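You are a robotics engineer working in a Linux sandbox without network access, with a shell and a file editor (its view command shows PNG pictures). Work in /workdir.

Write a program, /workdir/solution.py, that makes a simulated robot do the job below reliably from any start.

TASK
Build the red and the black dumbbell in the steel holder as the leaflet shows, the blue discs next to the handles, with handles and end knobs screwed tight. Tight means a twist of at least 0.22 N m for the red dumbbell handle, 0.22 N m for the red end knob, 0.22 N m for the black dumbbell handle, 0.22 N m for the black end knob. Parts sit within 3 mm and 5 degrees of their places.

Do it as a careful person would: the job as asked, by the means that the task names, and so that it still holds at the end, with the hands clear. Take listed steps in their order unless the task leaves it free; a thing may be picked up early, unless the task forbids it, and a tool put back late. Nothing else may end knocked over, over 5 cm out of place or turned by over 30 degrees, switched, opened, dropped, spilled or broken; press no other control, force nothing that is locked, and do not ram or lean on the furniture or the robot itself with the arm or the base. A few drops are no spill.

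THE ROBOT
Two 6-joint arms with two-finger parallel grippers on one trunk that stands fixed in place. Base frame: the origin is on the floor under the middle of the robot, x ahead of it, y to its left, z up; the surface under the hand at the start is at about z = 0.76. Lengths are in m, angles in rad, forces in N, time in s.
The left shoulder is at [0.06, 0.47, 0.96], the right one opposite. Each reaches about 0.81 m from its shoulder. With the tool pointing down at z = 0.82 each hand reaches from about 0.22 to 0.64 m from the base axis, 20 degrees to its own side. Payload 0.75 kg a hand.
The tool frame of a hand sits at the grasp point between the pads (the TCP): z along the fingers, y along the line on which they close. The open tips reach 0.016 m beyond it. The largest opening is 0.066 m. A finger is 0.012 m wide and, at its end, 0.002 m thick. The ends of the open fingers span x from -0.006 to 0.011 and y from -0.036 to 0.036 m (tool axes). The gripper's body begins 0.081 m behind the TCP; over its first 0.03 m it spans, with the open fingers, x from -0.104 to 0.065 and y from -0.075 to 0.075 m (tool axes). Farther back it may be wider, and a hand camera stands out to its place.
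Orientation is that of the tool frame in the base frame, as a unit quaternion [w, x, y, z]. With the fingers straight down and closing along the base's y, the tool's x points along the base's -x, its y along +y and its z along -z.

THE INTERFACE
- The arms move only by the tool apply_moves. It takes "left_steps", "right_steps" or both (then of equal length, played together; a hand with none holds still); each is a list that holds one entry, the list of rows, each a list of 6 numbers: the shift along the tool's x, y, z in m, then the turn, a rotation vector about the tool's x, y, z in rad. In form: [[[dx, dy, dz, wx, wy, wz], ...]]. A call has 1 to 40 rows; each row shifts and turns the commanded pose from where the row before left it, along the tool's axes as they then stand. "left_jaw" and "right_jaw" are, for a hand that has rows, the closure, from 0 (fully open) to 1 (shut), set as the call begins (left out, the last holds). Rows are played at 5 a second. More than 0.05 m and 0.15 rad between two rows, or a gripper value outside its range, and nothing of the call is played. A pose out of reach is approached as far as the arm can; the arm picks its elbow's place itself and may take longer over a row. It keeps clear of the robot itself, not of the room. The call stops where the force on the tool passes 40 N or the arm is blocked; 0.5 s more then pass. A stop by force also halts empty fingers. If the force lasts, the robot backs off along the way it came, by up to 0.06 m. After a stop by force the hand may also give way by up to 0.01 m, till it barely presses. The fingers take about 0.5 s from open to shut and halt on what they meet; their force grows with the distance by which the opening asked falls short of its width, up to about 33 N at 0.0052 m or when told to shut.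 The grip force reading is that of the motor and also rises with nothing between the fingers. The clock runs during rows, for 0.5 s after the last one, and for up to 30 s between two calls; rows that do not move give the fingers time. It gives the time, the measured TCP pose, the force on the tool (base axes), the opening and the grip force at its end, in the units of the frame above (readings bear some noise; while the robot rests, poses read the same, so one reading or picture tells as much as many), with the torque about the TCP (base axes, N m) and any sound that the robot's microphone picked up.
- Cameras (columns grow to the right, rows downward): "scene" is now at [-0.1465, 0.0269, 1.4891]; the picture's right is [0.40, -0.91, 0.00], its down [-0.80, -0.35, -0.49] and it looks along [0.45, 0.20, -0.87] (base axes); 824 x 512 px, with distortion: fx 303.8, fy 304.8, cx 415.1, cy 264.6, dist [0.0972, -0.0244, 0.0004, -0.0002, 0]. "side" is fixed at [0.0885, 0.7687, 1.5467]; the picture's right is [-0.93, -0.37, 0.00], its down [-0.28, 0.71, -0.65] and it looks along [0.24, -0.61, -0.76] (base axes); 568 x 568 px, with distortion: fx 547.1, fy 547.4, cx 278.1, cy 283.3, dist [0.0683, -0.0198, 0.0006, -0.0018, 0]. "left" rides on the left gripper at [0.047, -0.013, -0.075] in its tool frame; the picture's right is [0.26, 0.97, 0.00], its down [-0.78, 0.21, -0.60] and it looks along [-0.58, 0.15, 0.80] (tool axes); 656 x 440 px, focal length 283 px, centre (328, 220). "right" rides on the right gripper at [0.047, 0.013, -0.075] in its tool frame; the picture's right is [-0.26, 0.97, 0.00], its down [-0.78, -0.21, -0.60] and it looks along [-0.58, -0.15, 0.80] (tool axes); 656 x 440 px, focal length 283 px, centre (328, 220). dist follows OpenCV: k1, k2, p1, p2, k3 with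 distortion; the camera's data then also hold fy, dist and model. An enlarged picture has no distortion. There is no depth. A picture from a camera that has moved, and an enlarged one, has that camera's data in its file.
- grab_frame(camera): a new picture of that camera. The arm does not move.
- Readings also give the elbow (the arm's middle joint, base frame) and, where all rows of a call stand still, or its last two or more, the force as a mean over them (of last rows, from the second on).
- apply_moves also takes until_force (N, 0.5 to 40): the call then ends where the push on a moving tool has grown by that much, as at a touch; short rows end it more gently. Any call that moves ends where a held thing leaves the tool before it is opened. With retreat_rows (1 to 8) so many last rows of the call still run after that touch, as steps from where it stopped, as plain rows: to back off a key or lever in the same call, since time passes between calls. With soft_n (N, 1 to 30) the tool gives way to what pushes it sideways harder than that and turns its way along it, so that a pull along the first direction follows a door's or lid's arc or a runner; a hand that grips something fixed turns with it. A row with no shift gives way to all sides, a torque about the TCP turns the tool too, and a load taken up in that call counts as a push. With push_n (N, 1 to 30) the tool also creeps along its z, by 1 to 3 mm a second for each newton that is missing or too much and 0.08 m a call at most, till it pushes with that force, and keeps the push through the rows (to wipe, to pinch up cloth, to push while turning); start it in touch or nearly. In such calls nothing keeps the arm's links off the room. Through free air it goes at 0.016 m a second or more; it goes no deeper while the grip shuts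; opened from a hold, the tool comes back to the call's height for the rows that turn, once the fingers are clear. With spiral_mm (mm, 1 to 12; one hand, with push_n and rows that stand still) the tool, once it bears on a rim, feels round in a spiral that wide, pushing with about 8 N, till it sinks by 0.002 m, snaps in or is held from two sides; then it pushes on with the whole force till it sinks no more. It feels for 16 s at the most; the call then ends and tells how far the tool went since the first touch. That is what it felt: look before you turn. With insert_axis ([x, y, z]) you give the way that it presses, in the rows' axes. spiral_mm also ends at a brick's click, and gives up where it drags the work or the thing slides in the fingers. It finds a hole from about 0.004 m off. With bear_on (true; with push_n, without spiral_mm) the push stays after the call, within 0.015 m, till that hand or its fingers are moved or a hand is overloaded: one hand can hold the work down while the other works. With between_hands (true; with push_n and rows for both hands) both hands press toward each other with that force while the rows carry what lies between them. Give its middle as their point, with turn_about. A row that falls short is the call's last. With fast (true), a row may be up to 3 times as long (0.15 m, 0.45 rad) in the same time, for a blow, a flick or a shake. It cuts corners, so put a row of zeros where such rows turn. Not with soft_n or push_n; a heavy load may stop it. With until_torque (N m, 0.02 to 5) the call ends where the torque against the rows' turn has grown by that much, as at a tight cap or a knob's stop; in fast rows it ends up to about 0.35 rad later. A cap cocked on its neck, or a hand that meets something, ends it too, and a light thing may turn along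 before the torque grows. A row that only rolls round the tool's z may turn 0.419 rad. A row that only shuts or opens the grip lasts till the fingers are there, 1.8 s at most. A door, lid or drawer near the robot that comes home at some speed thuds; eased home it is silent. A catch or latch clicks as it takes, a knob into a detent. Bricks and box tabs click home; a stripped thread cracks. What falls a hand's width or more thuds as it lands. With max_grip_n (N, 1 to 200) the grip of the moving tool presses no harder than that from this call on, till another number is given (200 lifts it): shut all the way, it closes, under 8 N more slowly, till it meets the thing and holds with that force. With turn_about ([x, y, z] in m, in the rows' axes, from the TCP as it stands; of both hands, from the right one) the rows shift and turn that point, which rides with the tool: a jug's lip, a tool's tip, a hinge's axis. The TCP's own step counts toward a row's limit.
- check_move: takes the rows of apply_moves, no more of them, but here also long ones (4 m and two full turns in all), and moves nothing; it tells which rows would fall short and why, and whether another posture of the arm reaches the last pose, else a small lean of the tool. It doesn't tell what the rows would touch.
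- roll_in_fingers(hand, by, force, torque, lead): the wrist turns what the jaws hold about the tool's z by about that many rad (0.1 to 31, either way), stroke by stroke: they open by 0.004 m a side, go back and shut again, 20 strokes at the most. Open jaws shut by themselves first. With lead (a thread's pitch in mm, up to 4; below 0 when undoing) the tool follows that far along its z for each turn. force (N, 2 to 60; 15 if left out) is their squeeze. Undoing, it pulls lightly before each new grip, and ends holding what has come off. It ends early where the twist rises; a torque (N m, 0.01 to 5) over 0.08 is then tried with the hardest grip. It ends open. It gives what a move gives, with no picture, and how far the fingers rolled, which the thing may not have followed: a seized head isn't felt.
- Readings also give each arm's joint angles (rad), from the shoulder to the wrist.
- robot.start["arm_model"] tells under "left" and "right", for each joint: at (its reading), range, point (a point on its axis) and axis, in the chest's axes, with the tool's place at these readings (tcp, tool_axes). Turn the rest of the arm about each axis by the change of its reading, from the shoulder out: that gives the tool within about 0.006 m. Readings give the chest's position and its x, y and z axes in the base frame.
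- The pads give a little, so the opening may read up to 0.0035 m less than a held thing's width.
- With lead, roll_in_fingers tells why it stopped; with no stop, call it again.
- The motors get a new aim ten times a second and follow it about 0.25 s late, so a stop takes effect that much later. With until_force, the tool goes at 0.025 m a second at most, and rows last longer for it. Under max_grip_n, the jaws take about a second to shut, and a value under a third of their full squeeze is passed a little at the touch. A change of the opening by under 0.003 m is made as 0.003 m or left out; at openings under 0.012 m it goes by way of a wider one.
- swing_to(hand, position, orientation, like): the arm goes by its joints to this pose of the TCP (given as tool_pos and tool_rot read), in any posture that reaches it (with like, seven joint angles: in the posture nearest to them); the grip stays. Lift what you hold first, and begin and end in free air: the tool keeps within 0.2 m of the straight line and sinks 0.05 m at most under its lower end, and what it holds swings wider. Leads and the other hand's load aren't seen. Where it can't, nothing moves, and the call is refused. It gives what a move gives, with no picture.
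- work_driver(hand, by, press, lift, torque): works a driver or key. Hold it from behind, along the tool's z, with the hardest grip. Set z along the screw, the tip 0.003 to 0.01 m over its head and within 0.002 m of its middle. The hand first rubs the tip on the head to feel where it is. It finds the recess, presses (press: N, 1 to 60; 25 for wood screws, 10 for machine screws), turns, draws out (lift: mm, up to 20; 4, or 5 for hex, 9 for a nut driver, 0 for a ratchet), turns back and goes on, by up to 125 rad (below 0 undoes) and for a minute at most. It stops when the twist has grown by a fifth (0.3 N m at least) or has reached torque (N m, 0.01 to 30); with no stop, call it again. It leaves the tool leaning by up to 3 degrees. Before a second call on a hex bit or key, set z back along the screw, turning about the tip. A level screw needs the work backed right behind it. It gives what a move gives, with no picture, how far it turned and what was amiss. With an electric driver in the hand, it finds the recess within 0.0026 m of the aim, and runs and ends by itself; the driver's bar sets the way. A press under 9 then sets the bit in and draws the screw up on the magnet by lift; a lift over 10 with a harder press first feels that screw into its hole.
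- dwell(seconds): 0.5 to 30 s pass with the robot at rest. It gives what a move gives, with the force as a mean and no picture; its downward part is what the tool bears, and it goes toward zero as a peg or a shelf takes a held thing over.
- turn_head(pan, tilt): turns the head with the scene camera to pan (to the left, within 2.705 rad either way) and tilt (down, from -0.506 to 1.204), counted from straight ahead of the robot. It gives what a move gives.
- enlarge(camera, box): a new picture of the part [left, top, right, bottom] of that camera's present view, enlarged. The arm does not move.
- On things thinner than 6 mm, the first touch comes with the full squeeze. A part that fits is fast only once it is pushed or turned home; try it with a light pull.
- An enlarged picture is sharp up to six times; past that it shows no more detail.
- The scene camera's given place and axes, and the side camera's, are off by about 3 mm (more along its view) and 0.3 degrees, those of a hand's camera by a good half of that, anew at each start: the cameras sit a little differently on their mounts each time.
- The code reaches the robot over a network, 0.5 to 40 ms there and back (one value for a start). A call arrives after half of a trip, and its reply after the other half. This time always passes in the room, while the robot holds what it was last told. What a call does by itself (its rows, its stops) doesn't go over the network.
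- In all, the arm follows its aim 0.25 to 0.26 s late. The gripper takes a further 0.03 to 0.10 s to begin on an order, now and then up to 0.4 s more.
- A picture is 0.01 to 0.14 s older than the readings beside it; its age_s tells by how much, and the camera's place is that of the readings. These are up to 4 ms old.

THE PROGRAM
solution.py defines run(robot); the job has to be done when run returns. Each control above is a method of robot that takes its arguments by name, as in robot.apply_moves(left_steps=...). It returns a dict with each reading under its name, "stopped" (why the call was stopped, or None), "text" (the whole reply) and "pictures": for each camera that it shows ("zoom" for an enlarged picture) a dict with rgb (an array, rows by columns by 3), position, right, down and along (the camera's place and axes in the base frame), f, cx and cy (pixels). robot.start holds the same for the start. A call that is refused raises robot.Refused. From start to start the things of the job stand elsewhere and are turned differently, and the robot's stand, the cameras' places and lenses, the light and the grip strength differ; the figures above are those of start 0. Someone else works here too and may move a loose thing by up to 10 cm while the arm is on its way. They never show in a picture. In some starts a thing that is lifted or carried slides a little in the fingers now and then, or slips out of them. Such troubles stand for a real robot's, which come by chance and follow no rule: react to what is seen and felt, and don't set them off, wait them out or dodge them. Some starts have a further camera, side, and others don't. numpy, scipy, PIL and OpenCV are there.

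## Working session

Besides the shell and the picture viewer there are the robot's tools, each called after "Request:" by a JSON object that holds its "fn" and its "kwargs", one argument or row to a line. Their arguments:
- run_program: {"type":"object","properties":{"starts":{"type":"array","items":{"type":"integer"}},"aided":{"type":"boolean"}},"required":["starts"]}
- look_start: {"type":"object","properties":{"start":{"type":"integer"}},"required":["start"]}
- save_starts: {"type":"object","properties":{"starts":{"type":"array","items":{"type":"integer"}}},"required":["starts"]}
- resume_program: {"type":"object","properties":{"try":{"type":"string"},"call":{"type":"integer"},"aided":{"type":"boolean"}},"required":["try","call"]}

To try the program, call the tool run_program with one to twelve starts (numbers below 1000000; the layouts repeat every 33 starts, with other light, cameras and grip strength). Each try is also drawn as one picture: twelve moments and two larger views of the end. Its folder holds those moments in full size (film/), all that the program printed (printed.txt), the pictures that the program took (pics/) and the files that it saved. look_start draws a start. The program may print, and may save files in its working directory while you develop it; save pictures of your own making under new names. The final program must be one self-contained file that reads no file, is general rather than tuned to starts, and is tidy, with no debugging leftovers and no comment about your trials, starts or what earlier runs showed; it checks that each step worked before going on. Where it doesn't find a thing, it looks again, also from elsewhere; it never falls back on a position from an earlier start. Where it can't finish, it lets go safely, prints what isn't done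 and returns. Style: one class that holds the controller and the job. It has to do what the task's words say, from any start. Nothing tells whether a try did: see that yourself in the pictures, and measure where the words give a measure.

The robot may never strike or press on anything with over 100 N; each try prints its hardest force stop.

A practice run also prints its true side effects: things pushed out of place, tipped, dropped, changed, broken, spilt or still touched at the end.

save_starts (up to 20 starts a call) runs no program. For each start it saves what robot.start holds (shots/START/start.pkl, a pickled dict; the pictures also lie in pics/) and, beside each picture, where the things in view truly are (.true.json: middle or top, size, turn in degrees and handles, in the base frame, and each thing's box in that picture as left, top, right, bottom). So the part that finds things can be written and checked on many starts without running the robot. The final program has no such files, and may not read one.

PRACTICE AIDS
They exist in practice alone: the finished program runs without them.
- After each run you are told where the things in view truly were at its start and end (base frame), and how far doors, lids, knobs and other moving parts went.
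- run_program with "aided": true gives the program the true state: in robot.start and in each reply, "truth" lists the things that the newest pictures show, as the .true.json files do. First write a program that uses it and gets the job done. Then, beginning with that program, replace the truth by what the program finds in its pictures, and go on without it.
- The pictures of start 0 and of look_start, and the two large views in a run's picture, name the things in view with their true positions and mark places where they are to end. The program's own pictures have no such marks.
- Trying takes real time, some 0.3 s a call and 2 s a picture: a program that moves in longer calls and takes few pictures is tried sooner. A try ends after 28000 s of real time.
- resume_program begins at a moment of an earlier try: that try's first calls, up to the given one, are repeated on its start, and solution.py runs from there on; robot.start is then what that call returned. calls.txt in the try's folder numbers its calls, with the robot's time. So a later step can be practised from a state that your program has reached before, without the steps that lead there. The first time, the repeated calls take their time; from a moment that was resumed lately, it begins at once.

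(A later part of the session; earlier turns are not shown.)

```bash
        self.lower(arm, place + resting(part.shape, frame @ arm.held.frame) + UP * 0.012, frame, 0.013, 0.0025, 0.0015)
        self.release(arm)
        part.pos[2] = place[2]

    def stand_up(self, part):
        """Picks up a part that lies or leans, turns it upright as far as the wrist goes, and sets it down.

        A long part is held lightly near its top at first, so that it swings down by its own weight."""
        (pinch, _), axis, tilt = part.shape.turning_grip, part.frame[:, 2], tilt_of(part.frame)
        point, obstacles, ways = part.pos + axis * pinch, self.obstacles([part]), []
        upside_down = tilt > np.pi - 0.3
        for arm in self.arms.values():
            for side, yaw in ((-1, heading(axis)), (1, heading(-axis))):
                for lean in np.linspace(0, MOST_LEAN, 6):
                    way = self.posture(arm, point, 0.035 + pinch * np.sin(tilt), side * lean, obstacles,
                                       self.grip_yaws(part) if upside_down else [yaw])
                    short = max(min(tilt, np.pi / 2) - lean - MOST_LEAN, 0)
                    way.cost += short * (20 if upside_down else 4) + 0.5 * (side > 0 and pinch > 0.02)
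                    ways.append(way)
        way = min(ways, key=lambda way: way.cost)
        arm = way.arm
        self.pick(way, part, part.shape.turning_grip, 10 if pinch > 0.02 else 200)
        if pinch > 0.02:
            self.shut_hand(arm)
            held = arm.held
            swing = turn_between(held.frame[:, 2], UP @ self.pose(arm)[1]) / 2
            frame = rot(swing) @ held.frame
            held.pos, held.frame = held.pos + (held.frame - frame)[:, 2] * pinch, frame
            self.check_hold(arm, norm(swing))
        self.set_down(arm)
        part.lost = True

    # ---------------------------------------------------------------- fitting

    def lookout(self, arm, frame, drop, room):
        """The place beside the held part, `drop` under it, round which the camera has `room` in clear view."""
        held, shape = arm.held, arm.held.part.shape
        view = self.on_tool(arm, arm.camera)
        view.clear = np.ones(view.size, np.float32)
        self.hide_fingers(view, self.gap(arm))
        self.hide_column(view, held.pos, held.frame, shape.radius, 0, shape.shoulder)
        view.clear[[0, -1]] = view.clear[:, [0, -1]] = 0
        offsets = lattice((0.09, 0.003), (0.09, 0.003), (0, 1)) - UP * drop
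        points = held.pos + offsets @ frame
        free = sample(cv2.distanceTransform(view.clear.astype(np.uint8), cv2.DIST_L2, 5), project(view, points)[None])[0]
        depth = (points - view.pos) @ view.axes[:, 2]
        free *= depth ** 2 / norm(points - view.pos, axis=1) / view.f
        return offsets[(np.minimum(free, room) - 0.1 * norm(offsets, axis=1)).argmax()]

    def find_tip(self, arm, expected):
        """The middle of a rod's top, from a close-up."""
        view = self.close_up(arm, expected, 0.04)
        fit = self.sweep(view, ROD_TIP, expected, np.eye(3), lattice((0.012, 0.0003), (0.012, 0.0003), (0, 1)), np.zeros((1, 3)),
                         0.0002, np.array([0.001, 0.001, 0, 0, 0, 0]))
        return fit.pos if fit.score > 0.4 else None

    def sight_tip(self, arm, tip, frame):
        """Holds the part beside and above a rod, and finds the rod's top next to it."""
        for attempt in range(4):
            self.travel(arm, tip - self.lookout(arm, frame, 0.02 + 0.007 * attempt, 0.016) - frame @ arm.held.pos, frame)
            found = self.find_tip(arm, tip)
            if found is not None:
                if norm(found - tip) < 0.006:
                    return found
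                tip = found
        raise RuntimeError('the top of the rod is not where it was')

    def thread(self, arm, tower):
        """Lowers the held disc, handle or knob over the dumbbell's rod. After a miss it aims a little aside."""
        part, (seat, rise) = arm.held.part, self.seat(tower)
        tip, rest = seat + UP * rise, seat[2] + THREADS.get(part.kind, 0)
        self.check_hold(arm)
        yaw = self.carrying_posture(arm, seat, rise + 0.012).yaw
        for offset in ((0, 0), (0, 0), (1, 0), (-1, 0), (0, 1), (0, -1), (0, 0)):
            tip = self.sight_tip(arm, tip, self.upright(arm, yaw))
            self.check_hold(arm)
            frame, slack = self.upright(arm, yaw), 0.006 if part.kind == 'knob' else 0.0035
            if self.lower(arm, tip + UP * 0.004 + rot(UP * yaw) @ [*offset, 0] * 0.001, frame, 0.012, slack, 0.0005):
                break
            self.plumb(arm, (tip - frame @ arm.held.pos)[2] + 0.02)
            self.settle(arm)
        else:
            raise RuntimeError(f'the {part.name} does not go on the rod')
        if part.kind in DISCS:
            self.plumb(arm, rest - (frame @ arm.held.pos)[2] - 0.001)
        self.release(arm)

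    def socket_end(self, arm, tower):
        """Sets the held end into its socket, flats to flats."""
        held = arm.held

        def fitting_frame():
            yaw = heading(self.holder.frame[:, 0]) - heading(self.upright(arm, 0) @ held.frame[:, 0])
            return self.upright(arm, self.carrying_posture(arm, self.socket(tower), 0.03, yaw + HEXAGON).yaw)

        self.check_hold(arm)
        for _ in range(5):
            frame, seat = fitting_frame(), self.socket(tower)
            self.travel(arm, seat - self.lookout(arm, frame, 0.075, 0.04) - frame @ held.pos, frame)
            self.locate_holder(arm)
            if norm(self.socket(tower) - seat) > 0.01:
                continue
            self.check_hold(arm)
            frame, seat = fitting_frame(), self.socket(tower)
            self.travel(arm, seat + UP * 0.05 - frame @ held.pos, frame)
            if self.lower(arm, np.r_[seat[:2], SOCKET_RIM + 0.005], frame, SOCKET_RIM - SOCKET_FLOOR + 0.007, 0.0055, 0.0007):
                return self.release(arm)
            self.plumb(arm, (seat - frame @ held.pos)[2] + 0.04)
            self.settle(arm)
        raise RuntimeError(f'the {held.part.name} does not go into its socket')

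    def locate_holder(self, arm):
        view = self.look(arm.name)
        held, (pos, frame) = arm.held, self.pose(arm)
        self.hide_column(view, pos + frame @ held.pos, frame @ held.frame, 0.026, 0, held.part.shape.shoulder)
        fit = self.track(view, HOLDER, 'steel', self.holder.pos, self.holder.frame, np.array([0.005, 0.005, 0.001, 0, 0, 0.05]), 0.006)
        if fit.support > 0.4:
            self.holder = fit
        else:
            self.review()

    def screw(self, arm, part, seat):
        """Turns a handle or knob that rests on its thread, stroke by stroke, till it stops.

        A slow stroke from a fresh grip then gives it its twist. A far dumbbell is reached with the hand
        leaning, and in shorter strokes."""
        (pinch, width), obstacles = part.shape.turning_grip, self.around(part.pos)
        bearing, height = self.bearing(arm, part.pos), part.pos[2]

        def effort(way):
            half, lean = way
            frames = np.array([tool_frame(bearing + roll, lean) for roll in np.linspace(-half, half, 13)])
            return self.strain(arm, part.pos + UP * pinch, 0.012, frames, obstacles).max() + 1 / half + 2 * abs(lean)

        def pose_at(roll, turned=0.0):
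            frame = tool_frame(bearing + roll, lean)
            foot = np.r_[part.pos[:2], max(height - THREAD_PITCH * turned / (2 * np.pi), seat[2] - 0.001)]
            return foot + UP * pinch - frame @ (PINCH * UP), frame

        half, lean = min(product(HEXAGON[1:] / 2, LEANS), key=effort)
        roll = self.grip_yaws(part)[0] - bearing if part.kind == 'knob' else half
        pos, frame = pose_at(0)
        self.glide(arm, np.r_[pos[:2], self.pose(arm)[0][2]], frame)
        self.glide(arm, pos + UP * 0.012, frame)
        at, resists = 0.0, False
        while height > seat[2] - 0.004:
            start = half + 0.1 - (half + 0.1 - roll) % (np.pi / 3)
            self.follow(arm, map(pose_at, np.linspace(at, start, int(abs(start - at) / 0.13) + 2)))
            self.align(arm, *pose_at(start), 0.0008)
            self.shut_hand(arm)
            if not -0.0045 < self.gap(arm) - width < 0.003:
                raise RuntimeError(f'the {arm.name} hand did not get hold of the {part.name}')
            stroke, pace = (0.5, 0.02) if resists else (start + half, 0.12 if height - seat[2] > 0.0025 else 0.07)
            turns = np.linspace(0, stroke, int(stroke / pace) + 2)[1:]
            stopped = self.follow(arm, (pose_at(start - turn, turn) for turn in turns), until_torque=TIGHT if resists else 0.2)
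            at = roll = wrap(yaw_and_tilt(self.pose(arm)[1])[0] - bearing)
            self.open_hand(arm)
            if stopped and resists:
                return self.withdraw(arm, part)
            height, resists = height - THREAD_PITCH * (start - roll) / (2 * np.pi), bool(stopped)
        raise RuntimeError(f'the {part.name} does not get tight')

    # ---------------------------------------------------------------- the job

    def use(self, arm):
        for other in self.arms.values():
            if other is not arm:
                self.park(other)

    def fetch(self, part, tower):
        """Gets a part into a hand that reaches its dumbbell, by way of the other hand if need be."""
        for _ in range(8):
            if part.lost:
                self.seek(part)
            if tilt_of(part.frame) > 0.1:
                self.stand_up(part)
                continue
            way, place = self.route(part, tower)
            self.pick(way, part, part.shape.grip)
            if place is None:
                return way.arm
            self.set_down(way.arm, place)
        raise RuntimeError(f'the {part.name} cannot be brought to the holder')

    def confirm(self, arm, part, seat, heights):
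        """Looks whether a part is on its dumbbell, at one of these heights over its seat; gives its true one."""
        for height in heights:
            part.pos, part.mounted = np.r_[part.pos[:2], seat[2] + height], True
            self.hover(arm, part, part.shape.grip[0], self.pose(arm)[1])
            with suppress(RuntimeError):
                self.locate(arm, part)
                if norm((part.pos - seat)[:2]) < 0.006 and -0.003 < part.pos[2] - seat[2] < max(heights) + 0.003:
                    return part.pos[2] - seat[2]
        part.mounted, part.lost = False, True
        raise RuntimeError(f'the {part.name} is not on its seat')

    def mount(self, part, tower):
        """Brings a part to its seat and makes it fast, going on from wherever an earlier attempt left it."""
        seat = self.seat(tower)[0]
        arm, thread = self.nearest_arm(seat), THREADS.get(part.kind, 0)
        if norm((part.pos - seat)[:2]) < 0.006:
            self.use(arm)
            with suppress(RuntimeError):
                self.confirm(arm, part, seat, (thread, thread / 2, 0))
        if not part.mounted:
            arm = self.fetch(part, tower)
            (self.socket_end if part.kind == 'end' else self.thread)(arm, tower)
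            seat = self.seat(tower)[0]
            self.confirm(arm, part, seat, (thread,))
        if thread:
            self.screw(arm, part, seat)
            if self.confirm(arm, part, seat, (0, thread / 2, thread)) > 0.0025:
                raise RuntimeError(f'the {part.name} stopped short of its seat')
        tower.parts.append(part)

    def let_go(self):
        """Sets down whatever the hands hold, and takes them out of the way."""
        for arm in sorted(self.arms.values(), key=lambda arm: arm.parked):
            if not arm.parked:
                self.settle(arm)
            if arm.held:
                self.set_down(arm)
            elif self.gap(arm) < 0.06:
                self.open_hand(arm)
            self.park(arm)

    def persist(self, step, *arguments):
        """Does a step; when it goes wrong, clears the hands, looks again and repeats it."""
        for attempt in range(ATTEMPTS):
            try:
                if attempt:
                    self.let_go()
                    if self.parts:
                        self.review()
                return step(*arguments)
            except RuntimeError as trouble:
                print(f'Trouble: {trouble}.')
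                if attempt == ATTEMPTS - 1:
                    raise

    def prepare(self):
        self.survey()
        for arm in self.arms.values():
            self.persist(self.calibrate, arm)
            self.park(arm)
        side = 1 if self.holder.frame[1, 0] > 0 else -1
        self.towers['red'].side, self.towers['black'].side = side, -side

    def build(self):
        try:
            self.prepare()
            for kind in LEAFLET:
                for tower in self.towers.values():
                    self.persist(self.mount, self.choose(tower, kind), tower)
            print('Both dumbbells are built, with handles and knobs tight.')
        except (RuntimeError, self.robot.Refused) as trouble:
            print(f'Giving up: {trouble}.')
            for tower in self.towers.values():
                print(f'Not done on the {tower.colour} dumbbell:', ', '.join(LEAFLET[len(tower.parts):]) or 'nothing')
        for _ in range(3):
            with suppress(RuntimeError, self.robot.Refused):
                return self.let_go()


def run(robot):
    DumbbellBuilder(robot).build()
''')
e.rep("from itertools import combinations, permutations\n","from contextlib import suppress\nfrom itertools import combinations, product\n")
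e.rep("HEXAGON = np.arange(6) * np.pi / 3\n","HEXAGON = np.arange(6) * np.pi / 3\nATTEMPTS = 7\n")
e.save()
E
python3 dev/p2.py && python3 -c "
import sys; sys.path.insert(0,'dev'); import main; print(len(main.ATTITUDES))"; grep -n "\.pinch\|set_jaw\|\.width\|1e-4" dev/main.py | cut -c1-140
```

```text
54
1062:        view = self.on_tool(arm, self.close_up(arm, pos + frame @ middle, 0.09 + 0.4 * shape.shoulder + 2 * swing * held.pinch))
1064:        spin, step = 0.06 if held.part.kind == 'end' else 0, 0.04 if held.pinch < 0.02 else 0.02
1070:                             np.array([0.002, 0.0005, 0.002, 0.01, 0.05, spin]), held.pinch)
1086:        return self.posture(arm, place + UP * arm.held.pinch, rise, self.held_lean(arm), self.around(place), yaws)
```

```bash
cd /workdir; ls; ls dev; wc -l dev/main.py dev/main_v1.py; cat dev/wrap.py
```

```text
dev
pics
runs
shots
solution.py
start0
__pycache__
base.py
bias.py
bias2.py
cal.py
col.py
dims.py
edit.py
exp.py
fit2.py
fit3.py
hd.py
kin.py
last.py
lib.py
m1.png
m2.png
main.py
main_v0.py
main_v1.py
montage.py
p1.py
p2.py
plans.py
pnp.py
rings.py
show.py
showlog.py
stats.py
stiff.py
t1.py
t2.py
t3.py
vis.py
wrap.py
  1386 dev/main.py
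  1137 dev/main_v1.py
  2523 total
import sys,pickle,os,time,copy; sys.path.insert(0,'/workdir/dev')
from main import *
np.set_printoptions(precision=2,suppress=True,linewidth=220)
class Spy:
    """records calls, pictures and truth"""
    def __init__(s,robot,start=None,n=0):
        s.r=robot; s.start=dict(robot.start); s.Refused=robot.Refused; s.truth=robot.start.get('truth'); s.n=n; s.pic=None
        if start is not None:
            st=pickle.load(open(f'/workdir/shots/{start}/start.pkl','rb')); s.start['arm_model']=st['arm_model']; s.start['pictures']=st['pictures']
    def __getattr__(s,k):
        def f(**kw):
            r=getattr(s.r,k)(**kw); s.n+=1
            if r.get('pictures'):
                s.pic=list(r['pictures'].values())[0]
                if r.get('truth'): s.truth=r['truth']
            x=[l for l in r['text'].split('\n') if l and not l.startswith(('left_','right_','chest','head','clock','left joints','right joints','pictures','truth'))]
            if x and k not in('enlarge','grab_frame'): print('   >>',s.n,str(x)[:300])
            return r
        return f
class Dev(DumbbellBuilder):
    def __init__(s,robot,start=None,n=0):
        s.log=[]; s.moves=[]; s.states={}; s.score=0; super().__init__(Spy(robot,start,n))
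    def mark(s,*a):
        """state to resume from"""
        print(f'#{s.robot.n} t={s.reply["clock"]:.0f}',*a); s.states[s.robot.n]=pickle.dumps((s.arms,s.parts,s.holder,s.towers,a))
    def restore(s,run):
        s.arms,s.parts,s.holder,s.towers,a=pickle.loads(pickle.load(open(f'/workdir/runs/{run}/states.pkl','rb'))[s.robot.n])
        for p in s.parts: p.shape=KINDS[p.kind]
        return a
    def look(s,camera,*a,**k):
        v=super().look(camera,*a,**k); pic=dict(s.robot.pic); pic['rgb']=cv2.imencode('.jpg',pic['rgb'],[1,98,cv2.IMWRITE_JPEG_SAMPLING_FACTOR,cv2.IMWRITE_JPEG_SAMPLING_FACTOR_444])[1]
        f=sys._getframe(1); tag=f.f_code.co_name
        if tag=='close_up': tag=f.f_back.f_code.co_name
        arm=s.arms.get(camera)
        s.log.append(dict(tag=tag,cam=camera,n=s.robot.n,pic=pic,view={k:x for k,x in vars(v).items() if k not in('image','masks','clear')},truth=s.robot.truth,tracks=[],
            pose=s.pose(arm) if arm else None,arm=copy.deepcopy(arm) if arm else None)); return v
    def track(s,view,shape,colour,pos,frame,spread,reach):
        r=super().track(view,shape,colour,pos,frame,spread,reach)
        if s.log and abs(view.f-s.log[-1]['view']['f'])<1e-6 and len(s.log[-1]['tracks'])<60: s.log[-1]['tracks'].append(dict(vpos=view.pos,vaxes=view.axes,shape=shape,colour=colour,pos=pos,frame=frame,spread=spread,reach=reach,out=r))
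        return r
    def sweep(s,*a):
        r=super().sweep(*a); s.score=r.score; return r
    def command(s,arm,aims,*a,**k):
        try: return super().command(arm,aims,*a,**k)
        finally:
            r=s.reply; n=arm.name; f=sys._getframe(1); s.moves.append(dict(n=s.robot.n,by=f.f_code.co_name,by2=f.f_back.f_code.co_name,arm=n,aim=arm.aim,anchor=arm.anchor,lead=arm.lead,q=s.joints(arm),pose=s.pose(arm),J=s.chain(arm,s.joints(arm))[2],F=np.r_[r[n+'_ft_force'],r[n+'_torque']],held=arm.held.part.kind if arm.held else None,t=r['clock'],gap=s.gap(arm)))
    def align(s,arm,pos,frame,tol):
        n=s.robot.n; super().align(arm,pos,frame,tol); p,m=s.pose(arm); print('     align',s.robot.n-n,(p-pos)*1000,np.degrees(rotvec(m@frame.T)))
    def plumb(s,arm,height,*a):
        p0=s.pose(arm)[0]; r=super().plumb(arm,height,*a); print('     plumb %.0f lag %.1f'%((height-p0[2])*1000,r*1000),(s.pose(arm)[0]-p0)[:2]*1000); return r
    def locate(s,arm,part,*a):
        p=part.pos; ok=super().locate(arm,part,*a); c=part.pos+UP*part.shape.height/2; t=s.true(c)
        print('    locate',part.name,ok,'%.2f'%s.score,'moved',(part.pos-p)*1000,'err',(c-t['centre'])*1000 if t else None); return ok
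    def check_hold(s,arm):
        h=arm.held; p0,m0=h.pos,h.frame; ok=super().check_hold(arm); p,m=s.pose(arm); c=p+m@(h.pos+h.frame[:,2]*h.part.shape.height/2); t=s.true(c)
        print('    hold',ok,'%.2f'%s.score,h.pos*1000,'d',(h.pos-p0)*1000,np.degrees(rotvec(h.frame@m0.T)),'err',(c-t['centre'])*1000 if t else None,t and t['tilt']); return ok
    def find_tip(s,arm,e):
        r=super().find_tip(arm,e); print('    tip','%.2f'%s.score,None if r is None else (r-e)*1000); return r
    def pick(s,arm,part,lean,yaw):
        print('   pick',arm.name,part.name,'lean %.0f roll %.0f'%(np.degrees(lean),np.degrees(wrap(yaw-s.bearing(arm,part.pos))))); super().pick(arm,part,lean,yaw); print('    gap',s.gap(arm))
    def save(s): pickle.dump(dict(log=s.log,moves=s.moves),open('log.pkl','wb')); pickle.dump(s.states,open('states.pkl','wb'))
    def true(s,pos,name=''):
        T=[t for t in s.robot.truth or [] if name in t['name'] and norm(np.array(t['centre'])-pos)<.015]
        return min(T,key=lambda t:norm(np.array(t['centre'])-pos),default=None)
STEPS=[(c,k) for k in LEAFLET for c in('red','black')]
def go(robot,first=0,last=18,resume=None):
    b=Dev(robot,*resume[1:]) if resume else Dev(robot)
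    try:
        if resume: first=b.restore(resume[0])[0]
        else:
            b.prepare()
            for arm in b.arms.values(): print(np.degrees(arm.fit[:6]),arm.fit[6:9]*1000,np.degrees(arm.fit[9:12]),arm.fit[12:15]*1000,np.degrees(arm.fit[15:]))
        for i in range(first,last):
            b.mark(i,*STEPS[i]); b.add(b.towers[STEPS[i][0]],STEPS[i][1])
        b.mark(last,'done')
    except RuntimeError as e:
        print('ERROR',b.robot.n,e); b.look('scene',np.array([412,256]),500)
        for a in b.arms: b.look(a)
    finally:
        b.save(); print('END',b.robot.n,'cpu %.0f'%time.process_time(),[len(t.parts) for t in b.towers.values()])
    return b
```

```bash
cd /workdir; sed -n 1,420p dev/main.py
```

```text
"""Builds the red and the black dumbbell in the steel holder, in the order of the leaflet.

The head camera finds the parts. Each arm is then calibrated from its own camera's views of the
discs, and every grip and every fit is aimed by that camera. Parts that the arm next to the holder
cannot reach are set down for it by the other arm.
"""
from contextlib import suppress
from itertools import combinations, product
from types import SimpleNamespace as Record

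import cv2
import numpy as np
from numpy.linalg import norm
from scipy.optimize import least_squares
from scipy.spatial.transform import Rotation


def rot(vector):
    return cv2.Rodrigues(np.asarray(vector, float))[0]


def rotvec(matrix):
    return Rotation.from_matrix(matrix).as_rotvec()


def wrap(angle, period=2 * np.pi):
    return (angle + period / 2) % period - period / 2


def orthonormal(matrix):
    left, _, right = np.linalg.svd(matrix)
    return left @ right


def turn_between(start, end):
    """The shortest turn from one unit vector to another, as a rotation vector."""
    axis = np.cross(start, end)
    return axis / max(norm(axis), 1e-9) * np.arctan2(norm(axis), start @ end)


def tool_frame(yaw, lean=0.0):
    """The tool pointing down, turned by yaw, its tips leaning in the direction of yaw."""
    return rot(UP * yaw) @ DOWN @ rot([0, -lean, 0])


def yaw_and_tilt(frame):
    tilt = turn_between(UP, -frame[:, 2])
    level = rot(-tilt) @ frame @ DOWN
    return heading(level[:, 0]), tilt


def lathe(profile, sides=48):
    """Points on rings of (radius, height) round the z axis."""
    angles = (np.arange(sides) + 0.5) * 2 * np.pi / sides
    return np.vstack([np.c_[r * np.cos(angles), r * np.sin(angles), np.full(sides, z)] for r, z in profile])


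def puck(radius, height, sides=48, holes=(), rod=()):
    """The shape of a chamfered disc or hexagon, with a hole's edges or a rod on top."""
    profile = [(radius - 0.002, 0), (radius, 0.002), (radius, height - 0.002), (radius - 0.002, height)]
    rod = [(r, z + height) for r, z in rod]
    details = [lathe([edge], sides) for edge in profile] + [lathe([edge]) for edge in (*holes, *rod[-1:])]
    core = radius * np.cos(np.pi / sides)
    return dict(body=lathe(profile, sides), hull=lathe(profile, sides), rings=[], details=details + [lathe(rod, 24)] if rod else details,
                solid=[(core - 0.001, 0.0013), (core, 0.002), (core, height - 0.002), (core - 0.001, height - 0.0013), *rod],
                radius=radius, shoulder=height, height=rod[-1][1] if rod else height)


def disc(radius, height, mass):
    holes = [(0.0077, 0), (0.0065, 0.0012), (0.0065, height - 0.0012), (0.0077, height)]
    return Record(**puck(radius, height, holes=holes), grip=(0.010, 2 * radius), turning_grip=(0.010, 2 * radius), mass=mass)


def resting(shape, frame):
    """The way from the spot under the middle of a part that rests in this attitude to its origin."""
    points = shape.hull @ frame.T
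    return -np.r_[points.mean(0)[:2], points[:, 2].min()]


def tilt_of(frame):
    return np.arccos(np.clip(frame[2, 2], -1, 1))


def heading(vector):
    return np.arctan2(vector[..., 1], vector[..., 0])


def corners(low, high):
    return np.stack(np.meshgrid(*zip(low, high)), -1).reshape(-1, 3)


def lattice(*ranges):
    """All combinations of steps, for ranges given as (half width, step)."""
    axes = [np.arange(-round(half / step), round(half / step) + 1) * step for half, step in ranges]
    return np.stack(np.meshgrid(*axes), -1).reshape(-1, len(axes))


def project(view, points):
    seen = (points - view.pos) @ view.axes
    return view.centre + view.f * seen[..., :2] / np.maximum(seen[..., 2:], 0.005)


def sample(image, pixels):
    pixels = pixels.astype(np.float32)
    return cv2.remap(image, pixels[..., 0], pixels[..., 1], cv2.INTER_LINEAR)


UP = np.array([0.0, 0.0, 1.0])
DOWN = np.diag([-1.0, 1.0, -1.0])

# Heights and sizes in metres. A part's origin is the middle of its underside.
TABLE, TRAY, SOCKET_FLOOR, SOCKET_RIM = 0.760, 0.764, 0.7725, 0.781
SOCKET_OFFSET, HEX_FLATS, THREAD_PITCH = 0.058, 0.042, 0.00175
DISCS = ('yellow', 'green', 'blue')
LEAFLET = ('end', 'yellow', 'green', 'blue', 'handle', 'blue', 'green', 'yellow', 'knob')
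# Profiles, as (radius, height).
ROD = [(0.006, 0.0001), (0.0061, 0.055), (0.0059, 0.0643), (0.0049, 0.065), (0.0049, 0.067)]
RUBBER = [(0.014, 0.012), (0.0152, 0.03), (0.016, 0.062), (0.0152, 0.094), (0.014, 0.112)]
SPINDLE = [(0.02, 0.001), (0.02, 0.007), *RUBBER, (0.02, 0.117), (0.02, 0.123), (0.019, 0.124), *((r, z + 0.124) for r, z in ROD)]
# body: the coloured piece; hull: what it rests on; rings: further edges; details: edges that only a
# close-up shows; solid: the profile that may hide these edges; shoulder: where the next part comes
# to lie; grip: the height and width at which it is carried; turning_grip: the same, for screwing it
# and for standing it up.
KINDS = dict(
    yellow=disc(0.024, 0.015, 0.2), green=disc(0.027, 0.0175, 0.3), blue=disc(0.029, 0.020, 0.4),
    knob=Record(**puck(0.02425, 0.022, 6, holes=[(0.0065, 0)]), grip=(0.011, HEX_FLATS), turning_grip=(0.014, HEX_FLATS), mass=0.22),
    end=Record(**puck(0.02425, 0.022, 6, rod=ROD), grip=(0.074, 0.012), turning_grip=(0.068, 0.012), mass=0.3),
    handle=Record(body=lathe(RUBBER, 24), hull=lathe([(0.02, 0), (0.02, 0.124)]), rings=[lathe([SPINDLE[i]]) for i in (1, 8)],
                  details=[lathe([SPINDLE[i]]) for i in (0, 7, 9, -1)] + [lathe(SPINDLE[10:], 24)], solid=SPINDLE, radius=0.020,
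                  shoulder=0.124, height=0.191, grip=(0.140, 0.012), turning_grip=(0.119, 0.040), mass=0.45))
# How far over their seats the threaded parts rest before they are screwed, and the twist that they get.
THREADS, TIGHT = dict(handle=0.0053, knob=0.0106), 0.36
HOLDER = Record(body=corners((-0.105, -0.05, 0.001), (0.105, 0.05, 0.0095)), hull=np.zeros((1, 3)), details=[], solid=[],
                rings=[lathe([(0.0338, SOCKET_RIM - TABLE)], 6) + [side * SOCKET_OFFSET, 0, 0] for side in (-1, 1)])
ROD_TIP = Record(body=None, rings=[], details=[lathe([ROD[i]], 32) - UP * 0.067 for i in (1, 2, 4)],
                 solid=[(r, z - 0.067) for r, z in ROD])
# Attitudes in which a fallen part is looked for, and how far a fit may shift and turn from a guess.
ATTITUDES = [rot(UP * yaw) @ rot([0, tilt, 0]) for tilt, step, end in ((0, 1, 1), (90, 12, 180), (70, 20, 360), (45, 30, 360), (22, 45, 360))
             for tilt, yaw in np.radians([(tilt, yaw) for yaw in range(0, end, step)])]
STANDING, FALLEN = np.array([0.005, 0.005, 0, 0, 0, 0.3]), np.array([0.005, 0.005, 0.004, 0.12, 0.12, 0.12])

# The arm: its moving joints, how far friction lets each lag, and the stiffness of each (N m / rad).
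JOINTS = [0, 1, 3, 4, 5, 6]
DEADBAND = np.radians([0.2, 0.38, 0.42, 0.12, 0.17, 0.32])
STIFFNESS = np.array([170.0, 170.0, 170.0, 60.0, 40.0, 20.0])
BACK_OFF = np.array([1, -1, -1, 1, 1, 1])
SIDEWAYS = np.array([True, False, False, True, False, True])
RUN_UP = (1, 1, 1, 0.85, 0.7, 0.6, 0.5, 0.4, 0.3, 0.2, 0.1, 0, 0)
UPPER_ARM, FOREARM, HAND, REACH, ROLL_RANGE = 0.3058, 0.300, 0.1997, 0.592, np.radians(165)
PINCH = np.array([0.0015, 0.0, 0.008])
GRIPPER = [((-0.104, -0.075, -0.16), (0.065, 0.075, -0.081)), ((0.025, -0.035, -0.11), (0.07, 0.035, -0.058)),
           ((-0.015, -0.06, -0.081), (0.025, 0.06, -0.03)), ((-0.006, -0.042, -0.03), (0.015, 0.042, 0.016))]
# Expected size of the calibration's terms: joint offsets, shift and tilt of the arm's base,
# shift and tilt of its camera.
FIT_SPREAD = np.repeat([0.05, 0.05, 0.006, 0.006, 0.002, 0.003], 3)
LEANS, MOST_LEAN = np.radians([0, 8, 14, 20, 26, 32, -14, -26]), np.radians(38)
HEXAGON = np.arange(6) * np.pi / 3
ATTEMPTS = 7


class DumbbellBuilder:
    def __init__(self, robot):
        self.robot, self.reply = robot, robot.start
        self.arms = {name: self.new_arm(name) for name in ('left', 'right')}
        self.parts, self.holder, self.bare_table, self.felt = [], None, [], []
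        self.towers = {colour: Record(colour=colour, parts=[], side=0) for colour in ('red', 'black')}

    # ---------------------------------------------------------------- arm model

    def new_arm(self, name):
        model, chest = self.reply['arm_model'][name], np.array(self.reply['chest position'])
        axes, points = np.array(model['axis'])[JOINTS], np.array(model['point'])[JOINTS] + chest
        arm = Record(name=name, at=np.array(model['at'])[JOINTS], axes=axes / norm(axes, axis=1)[:, None],
                     points=points, shoulder=points[1], tcp=np.array(model['tcp']) + chest,
                     frame=orthonormal(np.array(model['tool_axes']).T), fit=np.zeros(18),
                     lead=np.zeros(6), mounts=[], camera=None, held=None, parked=False)
        arm.aim = arm.anchor = self.joints(arm)
        return arm

    def chain(self, arm, q):
        """The TCP's place and axes, and the Jacobian, at these joint angles."""
        turn, shift, axes, points = np.eye(3), np.zeros(3), [], []
        for axis, point, angle in zip(arm.axes, arm.points, q - arm.at):
            axes.append(turn @ axis)
            points.append(turn @ point + shift)
            step = rot(axis * angle)
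            shift, turn = shift + turn @ (point - step @ point), turn @ step
        pos, axes = turn @ arm.tcp + shift, np.array(axes)
        return pos, turn @ arm.frame, np.vstack([np.cross(axes, pos - np.array(points)).T, axes.T])

    def inverse(self, arm, pos, frame, q):
        for _ in range(40):
            here, axes, jacobian = self.chain(arm, q)
            miss = np.r_[pos - here, rotvec(frame @ axes.T)]
            if norm(miss) < 1e-7:
                return q
            step = np.linalg.solve(jacobian.T @ jacobian + 1e-8 * np.eye(6), jacobian.T @ miss)
            q = q + step * min(1, 0.4 / abs(step).max())
        raise RuntimeError(f'the {arm.name} arm cannot reach {np.round(pos, 3)}')

    def joints(self, arm):
        w, x, y, z = self.reply[arm.name + '_tool_rot']
        return self.inverse(arm, np.array(self.reply[arm.name + '_tool_pos']),
                            Rotation.from_quat([x, y, z, w]).as_matrix(),
                            np.array(self.reply[arm.name + '_joint angles'])[JOINTS])

    def pose(self, arm, q=None, fit=None):
        """Where the tool truly is when the joints read q."""
        q, fit = self.joints(arm) if q is None else q, arm.fit if fit is None else fit
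        pos, frame, _ = self.chain(arm, q + fit[:6])
        tilt = rot(fit[9:12])
        return tilt @ (pos - arm.shoulder) + arm.shoulder + fit[6:9], tilt @ frame

    def joints_for(self, arm, pos, frame, near):
        back = rot(-arm.fit[9:12])
        pos = back @ (pos - arm.shoulder - arm.fit[6:9]) + arm.shoulder
        return self.inverse(arm, pos, back @ frame, near + arm.fit[:6]) - arm.fit[:6]

    def sag(self, arm, q):
        """How far the joints must be led to carry what the hand holds."""
        mass = arm.held.part.shape.mass if arm.held else 0.0
        return self.chain(arm, q)[2][2] * 9.81 * mass / STIFFNESS

    def bearing(self, arm, pos):
        return heading(pos - arm.shoulder)

    def overreach(self, arm, pos, frame):
        return norm(pos - HAND * frame[..., 2] - arm.shoulder - arm.fit[6:9], axis=-1) - REACH

    def within_reach(self, arm, points, frames, anchor=np.zeros(3)):
        """Tool poses with the tool's point `anchor` at the points, leant outward as far as reach demands."""
        points, frames = np.reshape(points, (-1, 3)), np.array(frames).reshape(-1, 3, 3)
        bearing = self.bearing(arm, points)
        outward = np.c_[np.sin(bearing), -np.cos(bearing), np.zeros(len(points))]
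        for _ in range(8):
            excess = np.clip(self.overreach(arm, points - frames @ anchor, frames), 0, 0.03)
            if excess.max() < 0.0003:
                break
            frames = Rotation.from_rotvec(outward * excess[:, None] / 0.17).as_matrix() @ frames
        return points - frames @ anchor, frames

    # ---------------------------------------------------------------- motion

    def command(self, arm, aims, jaw=None, **options):
        """Leads the joints through the aims; tells why it stopped, if it did. Rows hold four decimals."""
        rows, (pos, frame, _) = [], self.chain(arm, arm.aim)
        for aim in aims:
            end, axes, _ = self.chain(arm, aim)
            count = int(max(norm(end - pos) / 0.045, norm(rotvec(frame.T @ axes)) / 0.14)) + 1
            for q in np.linspace(arm.aim, aim, count + 1)[1:]:
                end, axes, _ = self.chain(arm, q)
                row = np.r_[frame.T @ (end - pos), rotvec(frame.T @ axes)].round(4)
                pos, frame = pos + frame @ row[:3], frame @ rot(row[3:])
                rows.append(row.tolist())
            arm.aim = aim
        arm.aim = self.inverse(arm, pos, frame, arm.aim)
        if jaw is not None:
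            options[arm.name + '_jaw'] = jaw
        arm.parked = False
        for first in range(0, len(rows), 40):
            self.reply = self.robot.apply_moves(**{arm.name + '_steps': [rows[first:first + 40]]}, **options)
            if self.reply['stopped']:
                arm.aim = arm.anchor = self.joints(arm)
                arm.lead = np.zeros(6)
                break
        if arm.held and self.gap(arm) < arm.held.gap - 0.008:
            (pos, frame), part = self.pose(arm), arm.held.part
            part.pos, part.frame = np.r_[(pos + frame @ arm.held.pos)[:2], TRAY], np.eye(3)
            part.lost, arm.held = True, None
            raise RuntimeError(f'the {part.name} slipped out of the {arm.name} hand')
        if self.reply['stopped'] and 'until_torque' not in options:
            raise RuntimeError(f'the {arm.name} arm was stopped: {self.reply["stopped"]}')
        return self.reply['stopped']

    def follow(self, arm, poses, **options):
        """Takes the tool through true poses, leading each joint by its friction and its load."""
        aims = []
        for pos, frame in poses:
            goal = self.joints_for(arm, pos, frame, arm.anchor)
            moved = abs(goal - arm.anchor) > 0.001
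            arm.lead = np.where(moved, np.sign(goal - arm.anchor) * DEADBAND, arm.lead)
            arm.anchor = np.where(moved, goal, arm.anchor)
            aims.append(goal + arm.lead + self.sag(arm, goal))
        return self.command(arm, aims + aims[-1:], **options)

    def settle(self, arm):
        """In free air the motors' aim, which no reading tells, lies within the friction of the joints."""
        q = arm.anchor = self.joints(arm)
        arm.lead = np.clip(arm.aim - self.sag(arm, q) - q, -DEADBAND, DEADBAND)
        arm.aim = q + arm.lead + self.sag(arm, q)

    def line(self, arm, start, end, step=0.03):
        """Poses on a straight line; the hand turns the way round that its wrist allows."""
        (pos0, frame0), (pos1, frame1) = start, end
        (yaw0, tilt0), (yaw1, tilt1) = yaw_and_tilt(frame0), yaw_and_tilt(frame1)
        yaw0, yaw1 = (self.bearing(arm, p) + wrap(y - self.bearing(arm, p)) for p, y in ((pos0, yaw0), (pos1, yaw1)))
        count = int(max(norm(pos1 - pos0) / step, np.hypot(yaw1 - yaw0, norm(tilt1 - tilt0)) / 0.12)) + 1
        share = np.linspace(0, 1, count + 1)[1:, None]
        frames = Rotation.from_rotvec(tilt0 + share * (tilt1 - tilt0)) * Rotation.from_rotvec(UP * (yaw0 + share * (yaw1 - yaw0)))
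        return self.within_reach(arm, pos0 + share * (pos1 - pos0), frames.as_matrix() @ DOWN)

    def glide(self, arm, pos, frame, step=0.015):
        self.follow(arm, zip(*self.line(arm, self.pose(arm), (pos, frame), step)))
        self.settle(arm)

    def align(self, arm, pos, frame, tolerance):
        """Comes to rest on a pose from above.

        The joints stick, so those that move the hand sideways and those that move it up and out
        each repeat the same run-up until they have stopped in the right place."""
        point = arm.held.pos if arm.held else PINCH
        goal = self.joints_for(arm, pos, frame, self.joints(arm))
        rising = np.linalg.solve(self.chain(arm, goal)[2], [0, 0, 0.012, 0, 0, 0])
        side = np.where(abs(rising) > DEADBAND / 2, np.sign(rising), BACK_OFF)
        back, sag = side * np.clip(abs(rising), 3 * DEADBAND, 0.1), self.sag(arm, goal)
        arm.lead, astray, q = np.where(SIDEWAYS, 0, -side * DEADBAND), np.ones(6, bool), goal
        for attempt in range(10):
            end = np.where(astray, goal - side * DEADBAND, q + arm.lead) + sag
            self.command(arm, [end + astray * back * share for share in RUN_UP])
            q = self.joints(arm)
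            here, axes = self.pose(arm, q)
            miss = (here + axes @ point - pos - frame @ point) @ rot(UP * self.bearing(arm, pos))
            out, across, up = abs(miss) > np.array([1, 1, 3]) * tolerance * (1 + attempt / 8)
            tried, astray = astray, np.where(SIDEWAYS, across, out or up)
            arm.aim = arm.aim + tried * (q - goal) * np.where(astray, 0.9 if attempt == 0 else 0.5, 1)
            if not astray.any():
                break
        arm.anchor = q

    def plumb(self, arm, height, step=0.003):
        """Takes the TCP straight up or down to a height; gives how far above that it stays."""
        pos, frame = self.pose(arm, arm.anchor)
        heights = np.linspace(pos[2], height, int(abs(height - pos[2]) / step) + 2)[1:]
        points = np.array([[pos[0], pos[1], z] for z in heights])
        self.follow(arm, zip(*self.within_reach(arm, points, [frame] * len(points))))
        return self.pose(arm)[0][2] - height

    def sink(self, arm, height, slack, step=0.0015):
        """Goes down to a height, and presses on gently while it lags; tells whether it came within `slack`."""
        return any(self.plumb(arm, height - extra, step) - extra < slack for extra in (0, 0.003, 0.006))

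    def gap(self, arm):
        return self.reply[arm.name + '_finger_gap']

    def open_hand(self, arm):
        for _ in range(3):
            self.command(arm, [arm.aim] * 2, jaw=0, max_grip_n=200)
            if self.gap(arm) > 0.063:
                break

    def shut_hand(self, arm, force=200):
        for _ in range(4):
            self.command(arm, [arm.aim] * 2, jaw=1, max_grip_n=force)
            if self.reply[arm.name + '_grasp_force'] > min(15, 0.7 * force):
                break

    # ---------------------------------------------------------------- room to move

    def obstacles(self, ignore=(), above=0.0):
        """Rows of x, y, z and radius for the parts, the trays' pins, the things behind the work and all that was felt."""
        rows = [[*(part.slot + UP * 0.01), 0.007] for part in self.parts if norm(part.slot - part.pos) > 0.01] + self.felt
        for part in self.parts:
            if not any(part is other for other in [*ignore, *(arm.held.part for arm in self.arms.values() if arm.held)]):
                shape, bulge = part.shape, UP * np.sin(tilt_of(part.frame))
                for top, radius in ((shape.shoulder, shape.radius), (shape.height, 0.006)):
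                    rows += [[*(part.pos + part.frame[:, 2] * h + bulge * radius), radius] for h in np.arange(top, 0, -0.025)]
        back = max(part.slot[0] for part in self.parts) + 0.11
        rows += [[back + 0.4 * (z - TABLE), y, z, 0.01] for z in (0.86, 0.89, 0.92, 0.95, 0.98)
                 for y in self.holder.pos[1] + np.arange(-0.24, 0.25, 0.04)]
        return np.array([row for row in rows if row[2] > above])

    def forearm(self, arm, positions, frames):
        """For each tool pose, the wrist and the way to it from the elbow."""
        wrist = positions - HAND * frames[..., 2]
        span = norm(wrist - arm.shoulder, axis=1)[:, None]
        along = (wrist - arm.shoulder) / span
        upward = UP - along * along[:, 2:]
        rise = np.sqrt(np.maximum(UPPER_ARM * FOREARM - span ** 2 / 4, 0))
        return wrist, along * span / 2 - upward / norm(upward, axis=1)[:, None] * rise

    def clearance(self, arm, positions, frames, obstacles):
        """For each tool pose, the least distance of gripper, load and forearm from the obstacles."""
        points, radii = obstacles[:, :3], obstacles[:, 3]
        local = (points - positions[:, None]) @ frames
        boxes = [(low, high, 0.0) for low, high in GRIPPER]
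        if arm.held:
            shape, held = arm.held.part.shape, arm.held
            for h in np.arange(0, shape.shoulder, 0.025):
                foot = held.pos + held.frame[:, 2] * h
                boxes.append((foot - 0.025 * UP, foot, shape.radius))
        least = np.full(len(positions), np.inf)
        for low, high, rounding in boxes:
            outside = np.maximum(np.array(low) - local, local - high)
            sideways = np.hypot(*np.maximum(outside[..., :2], 0).transpose(2, 0, 1)) + np.minimum(outside[..., :2].max(-1), 0)
            least = np.minimum(least, np.maximum(sideways - radii - rounding, outside[..., 2]).min(1))
        wrist, forearm = self.forearm(arm, positions, frames)
        offset = points - (wrist - forearm)[:, None]
        share = np.clip(offset @ forearm[..., None] / FOREARM ** 2, 0, 1)
        return np.minimum(least, (norm(offset - share * forearm[:, None], axis=2) - radii - 0.04).min(1))

    def travel(self, arm, pos, frame):
        """Moves from one pose in free air to another, over or round whatever stands between them."""
        start, axes = self.pose(arm)
        obstacles = self.obstacles(above=TRAY + 0.03)
        hang = norm(arm.held.pos) if arm.held else 0.016
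        across = np.cross(UP, pos - start) / max(norm((pos - start)[:2]), 1e-6)
        best = (np.inf, None)
        for height in np.arange(TRAY + 0.05 + hang, 1.12 + hang / 2, 0.03):
            first, last = (np.r_[p[:2], max(p[2], height)] for p in (start, pos))
            climb = first[2] - start[2] + last[2] - pos[2]
            for swerve in (0, 0.06, -0.06, 0.12, -0.12, 0.18, -0.18):
                if climb + abs(swerve) > best[0]:
                    continue
                points, frames = self.line(arm, (first, axes), (last, frame), 0.03 / (1 + 8 * abs(swerve)))
                bow = np.sin(np.linspace(0, np.pi, len(points) + 1)[1:, None]) * across * swerve
                points, frames = self.within_reach(arm, points + bow, frames)
                reach = norm((points - arm.shoulder)[:, :2], axis=1)
                room = self.clearance(arm, points, frames, obstacles)
                cost = (climb + abs(swerve) + 20 * np.maximum(0.03 - room, 0).max() + 4 * np.maximum(0.03 - room, 0).mean()
                        + 20 * max(0.2 - reach.min(), 0) + 2 * max(0.85 + frames[:, 2, 2].max(), 0))
```

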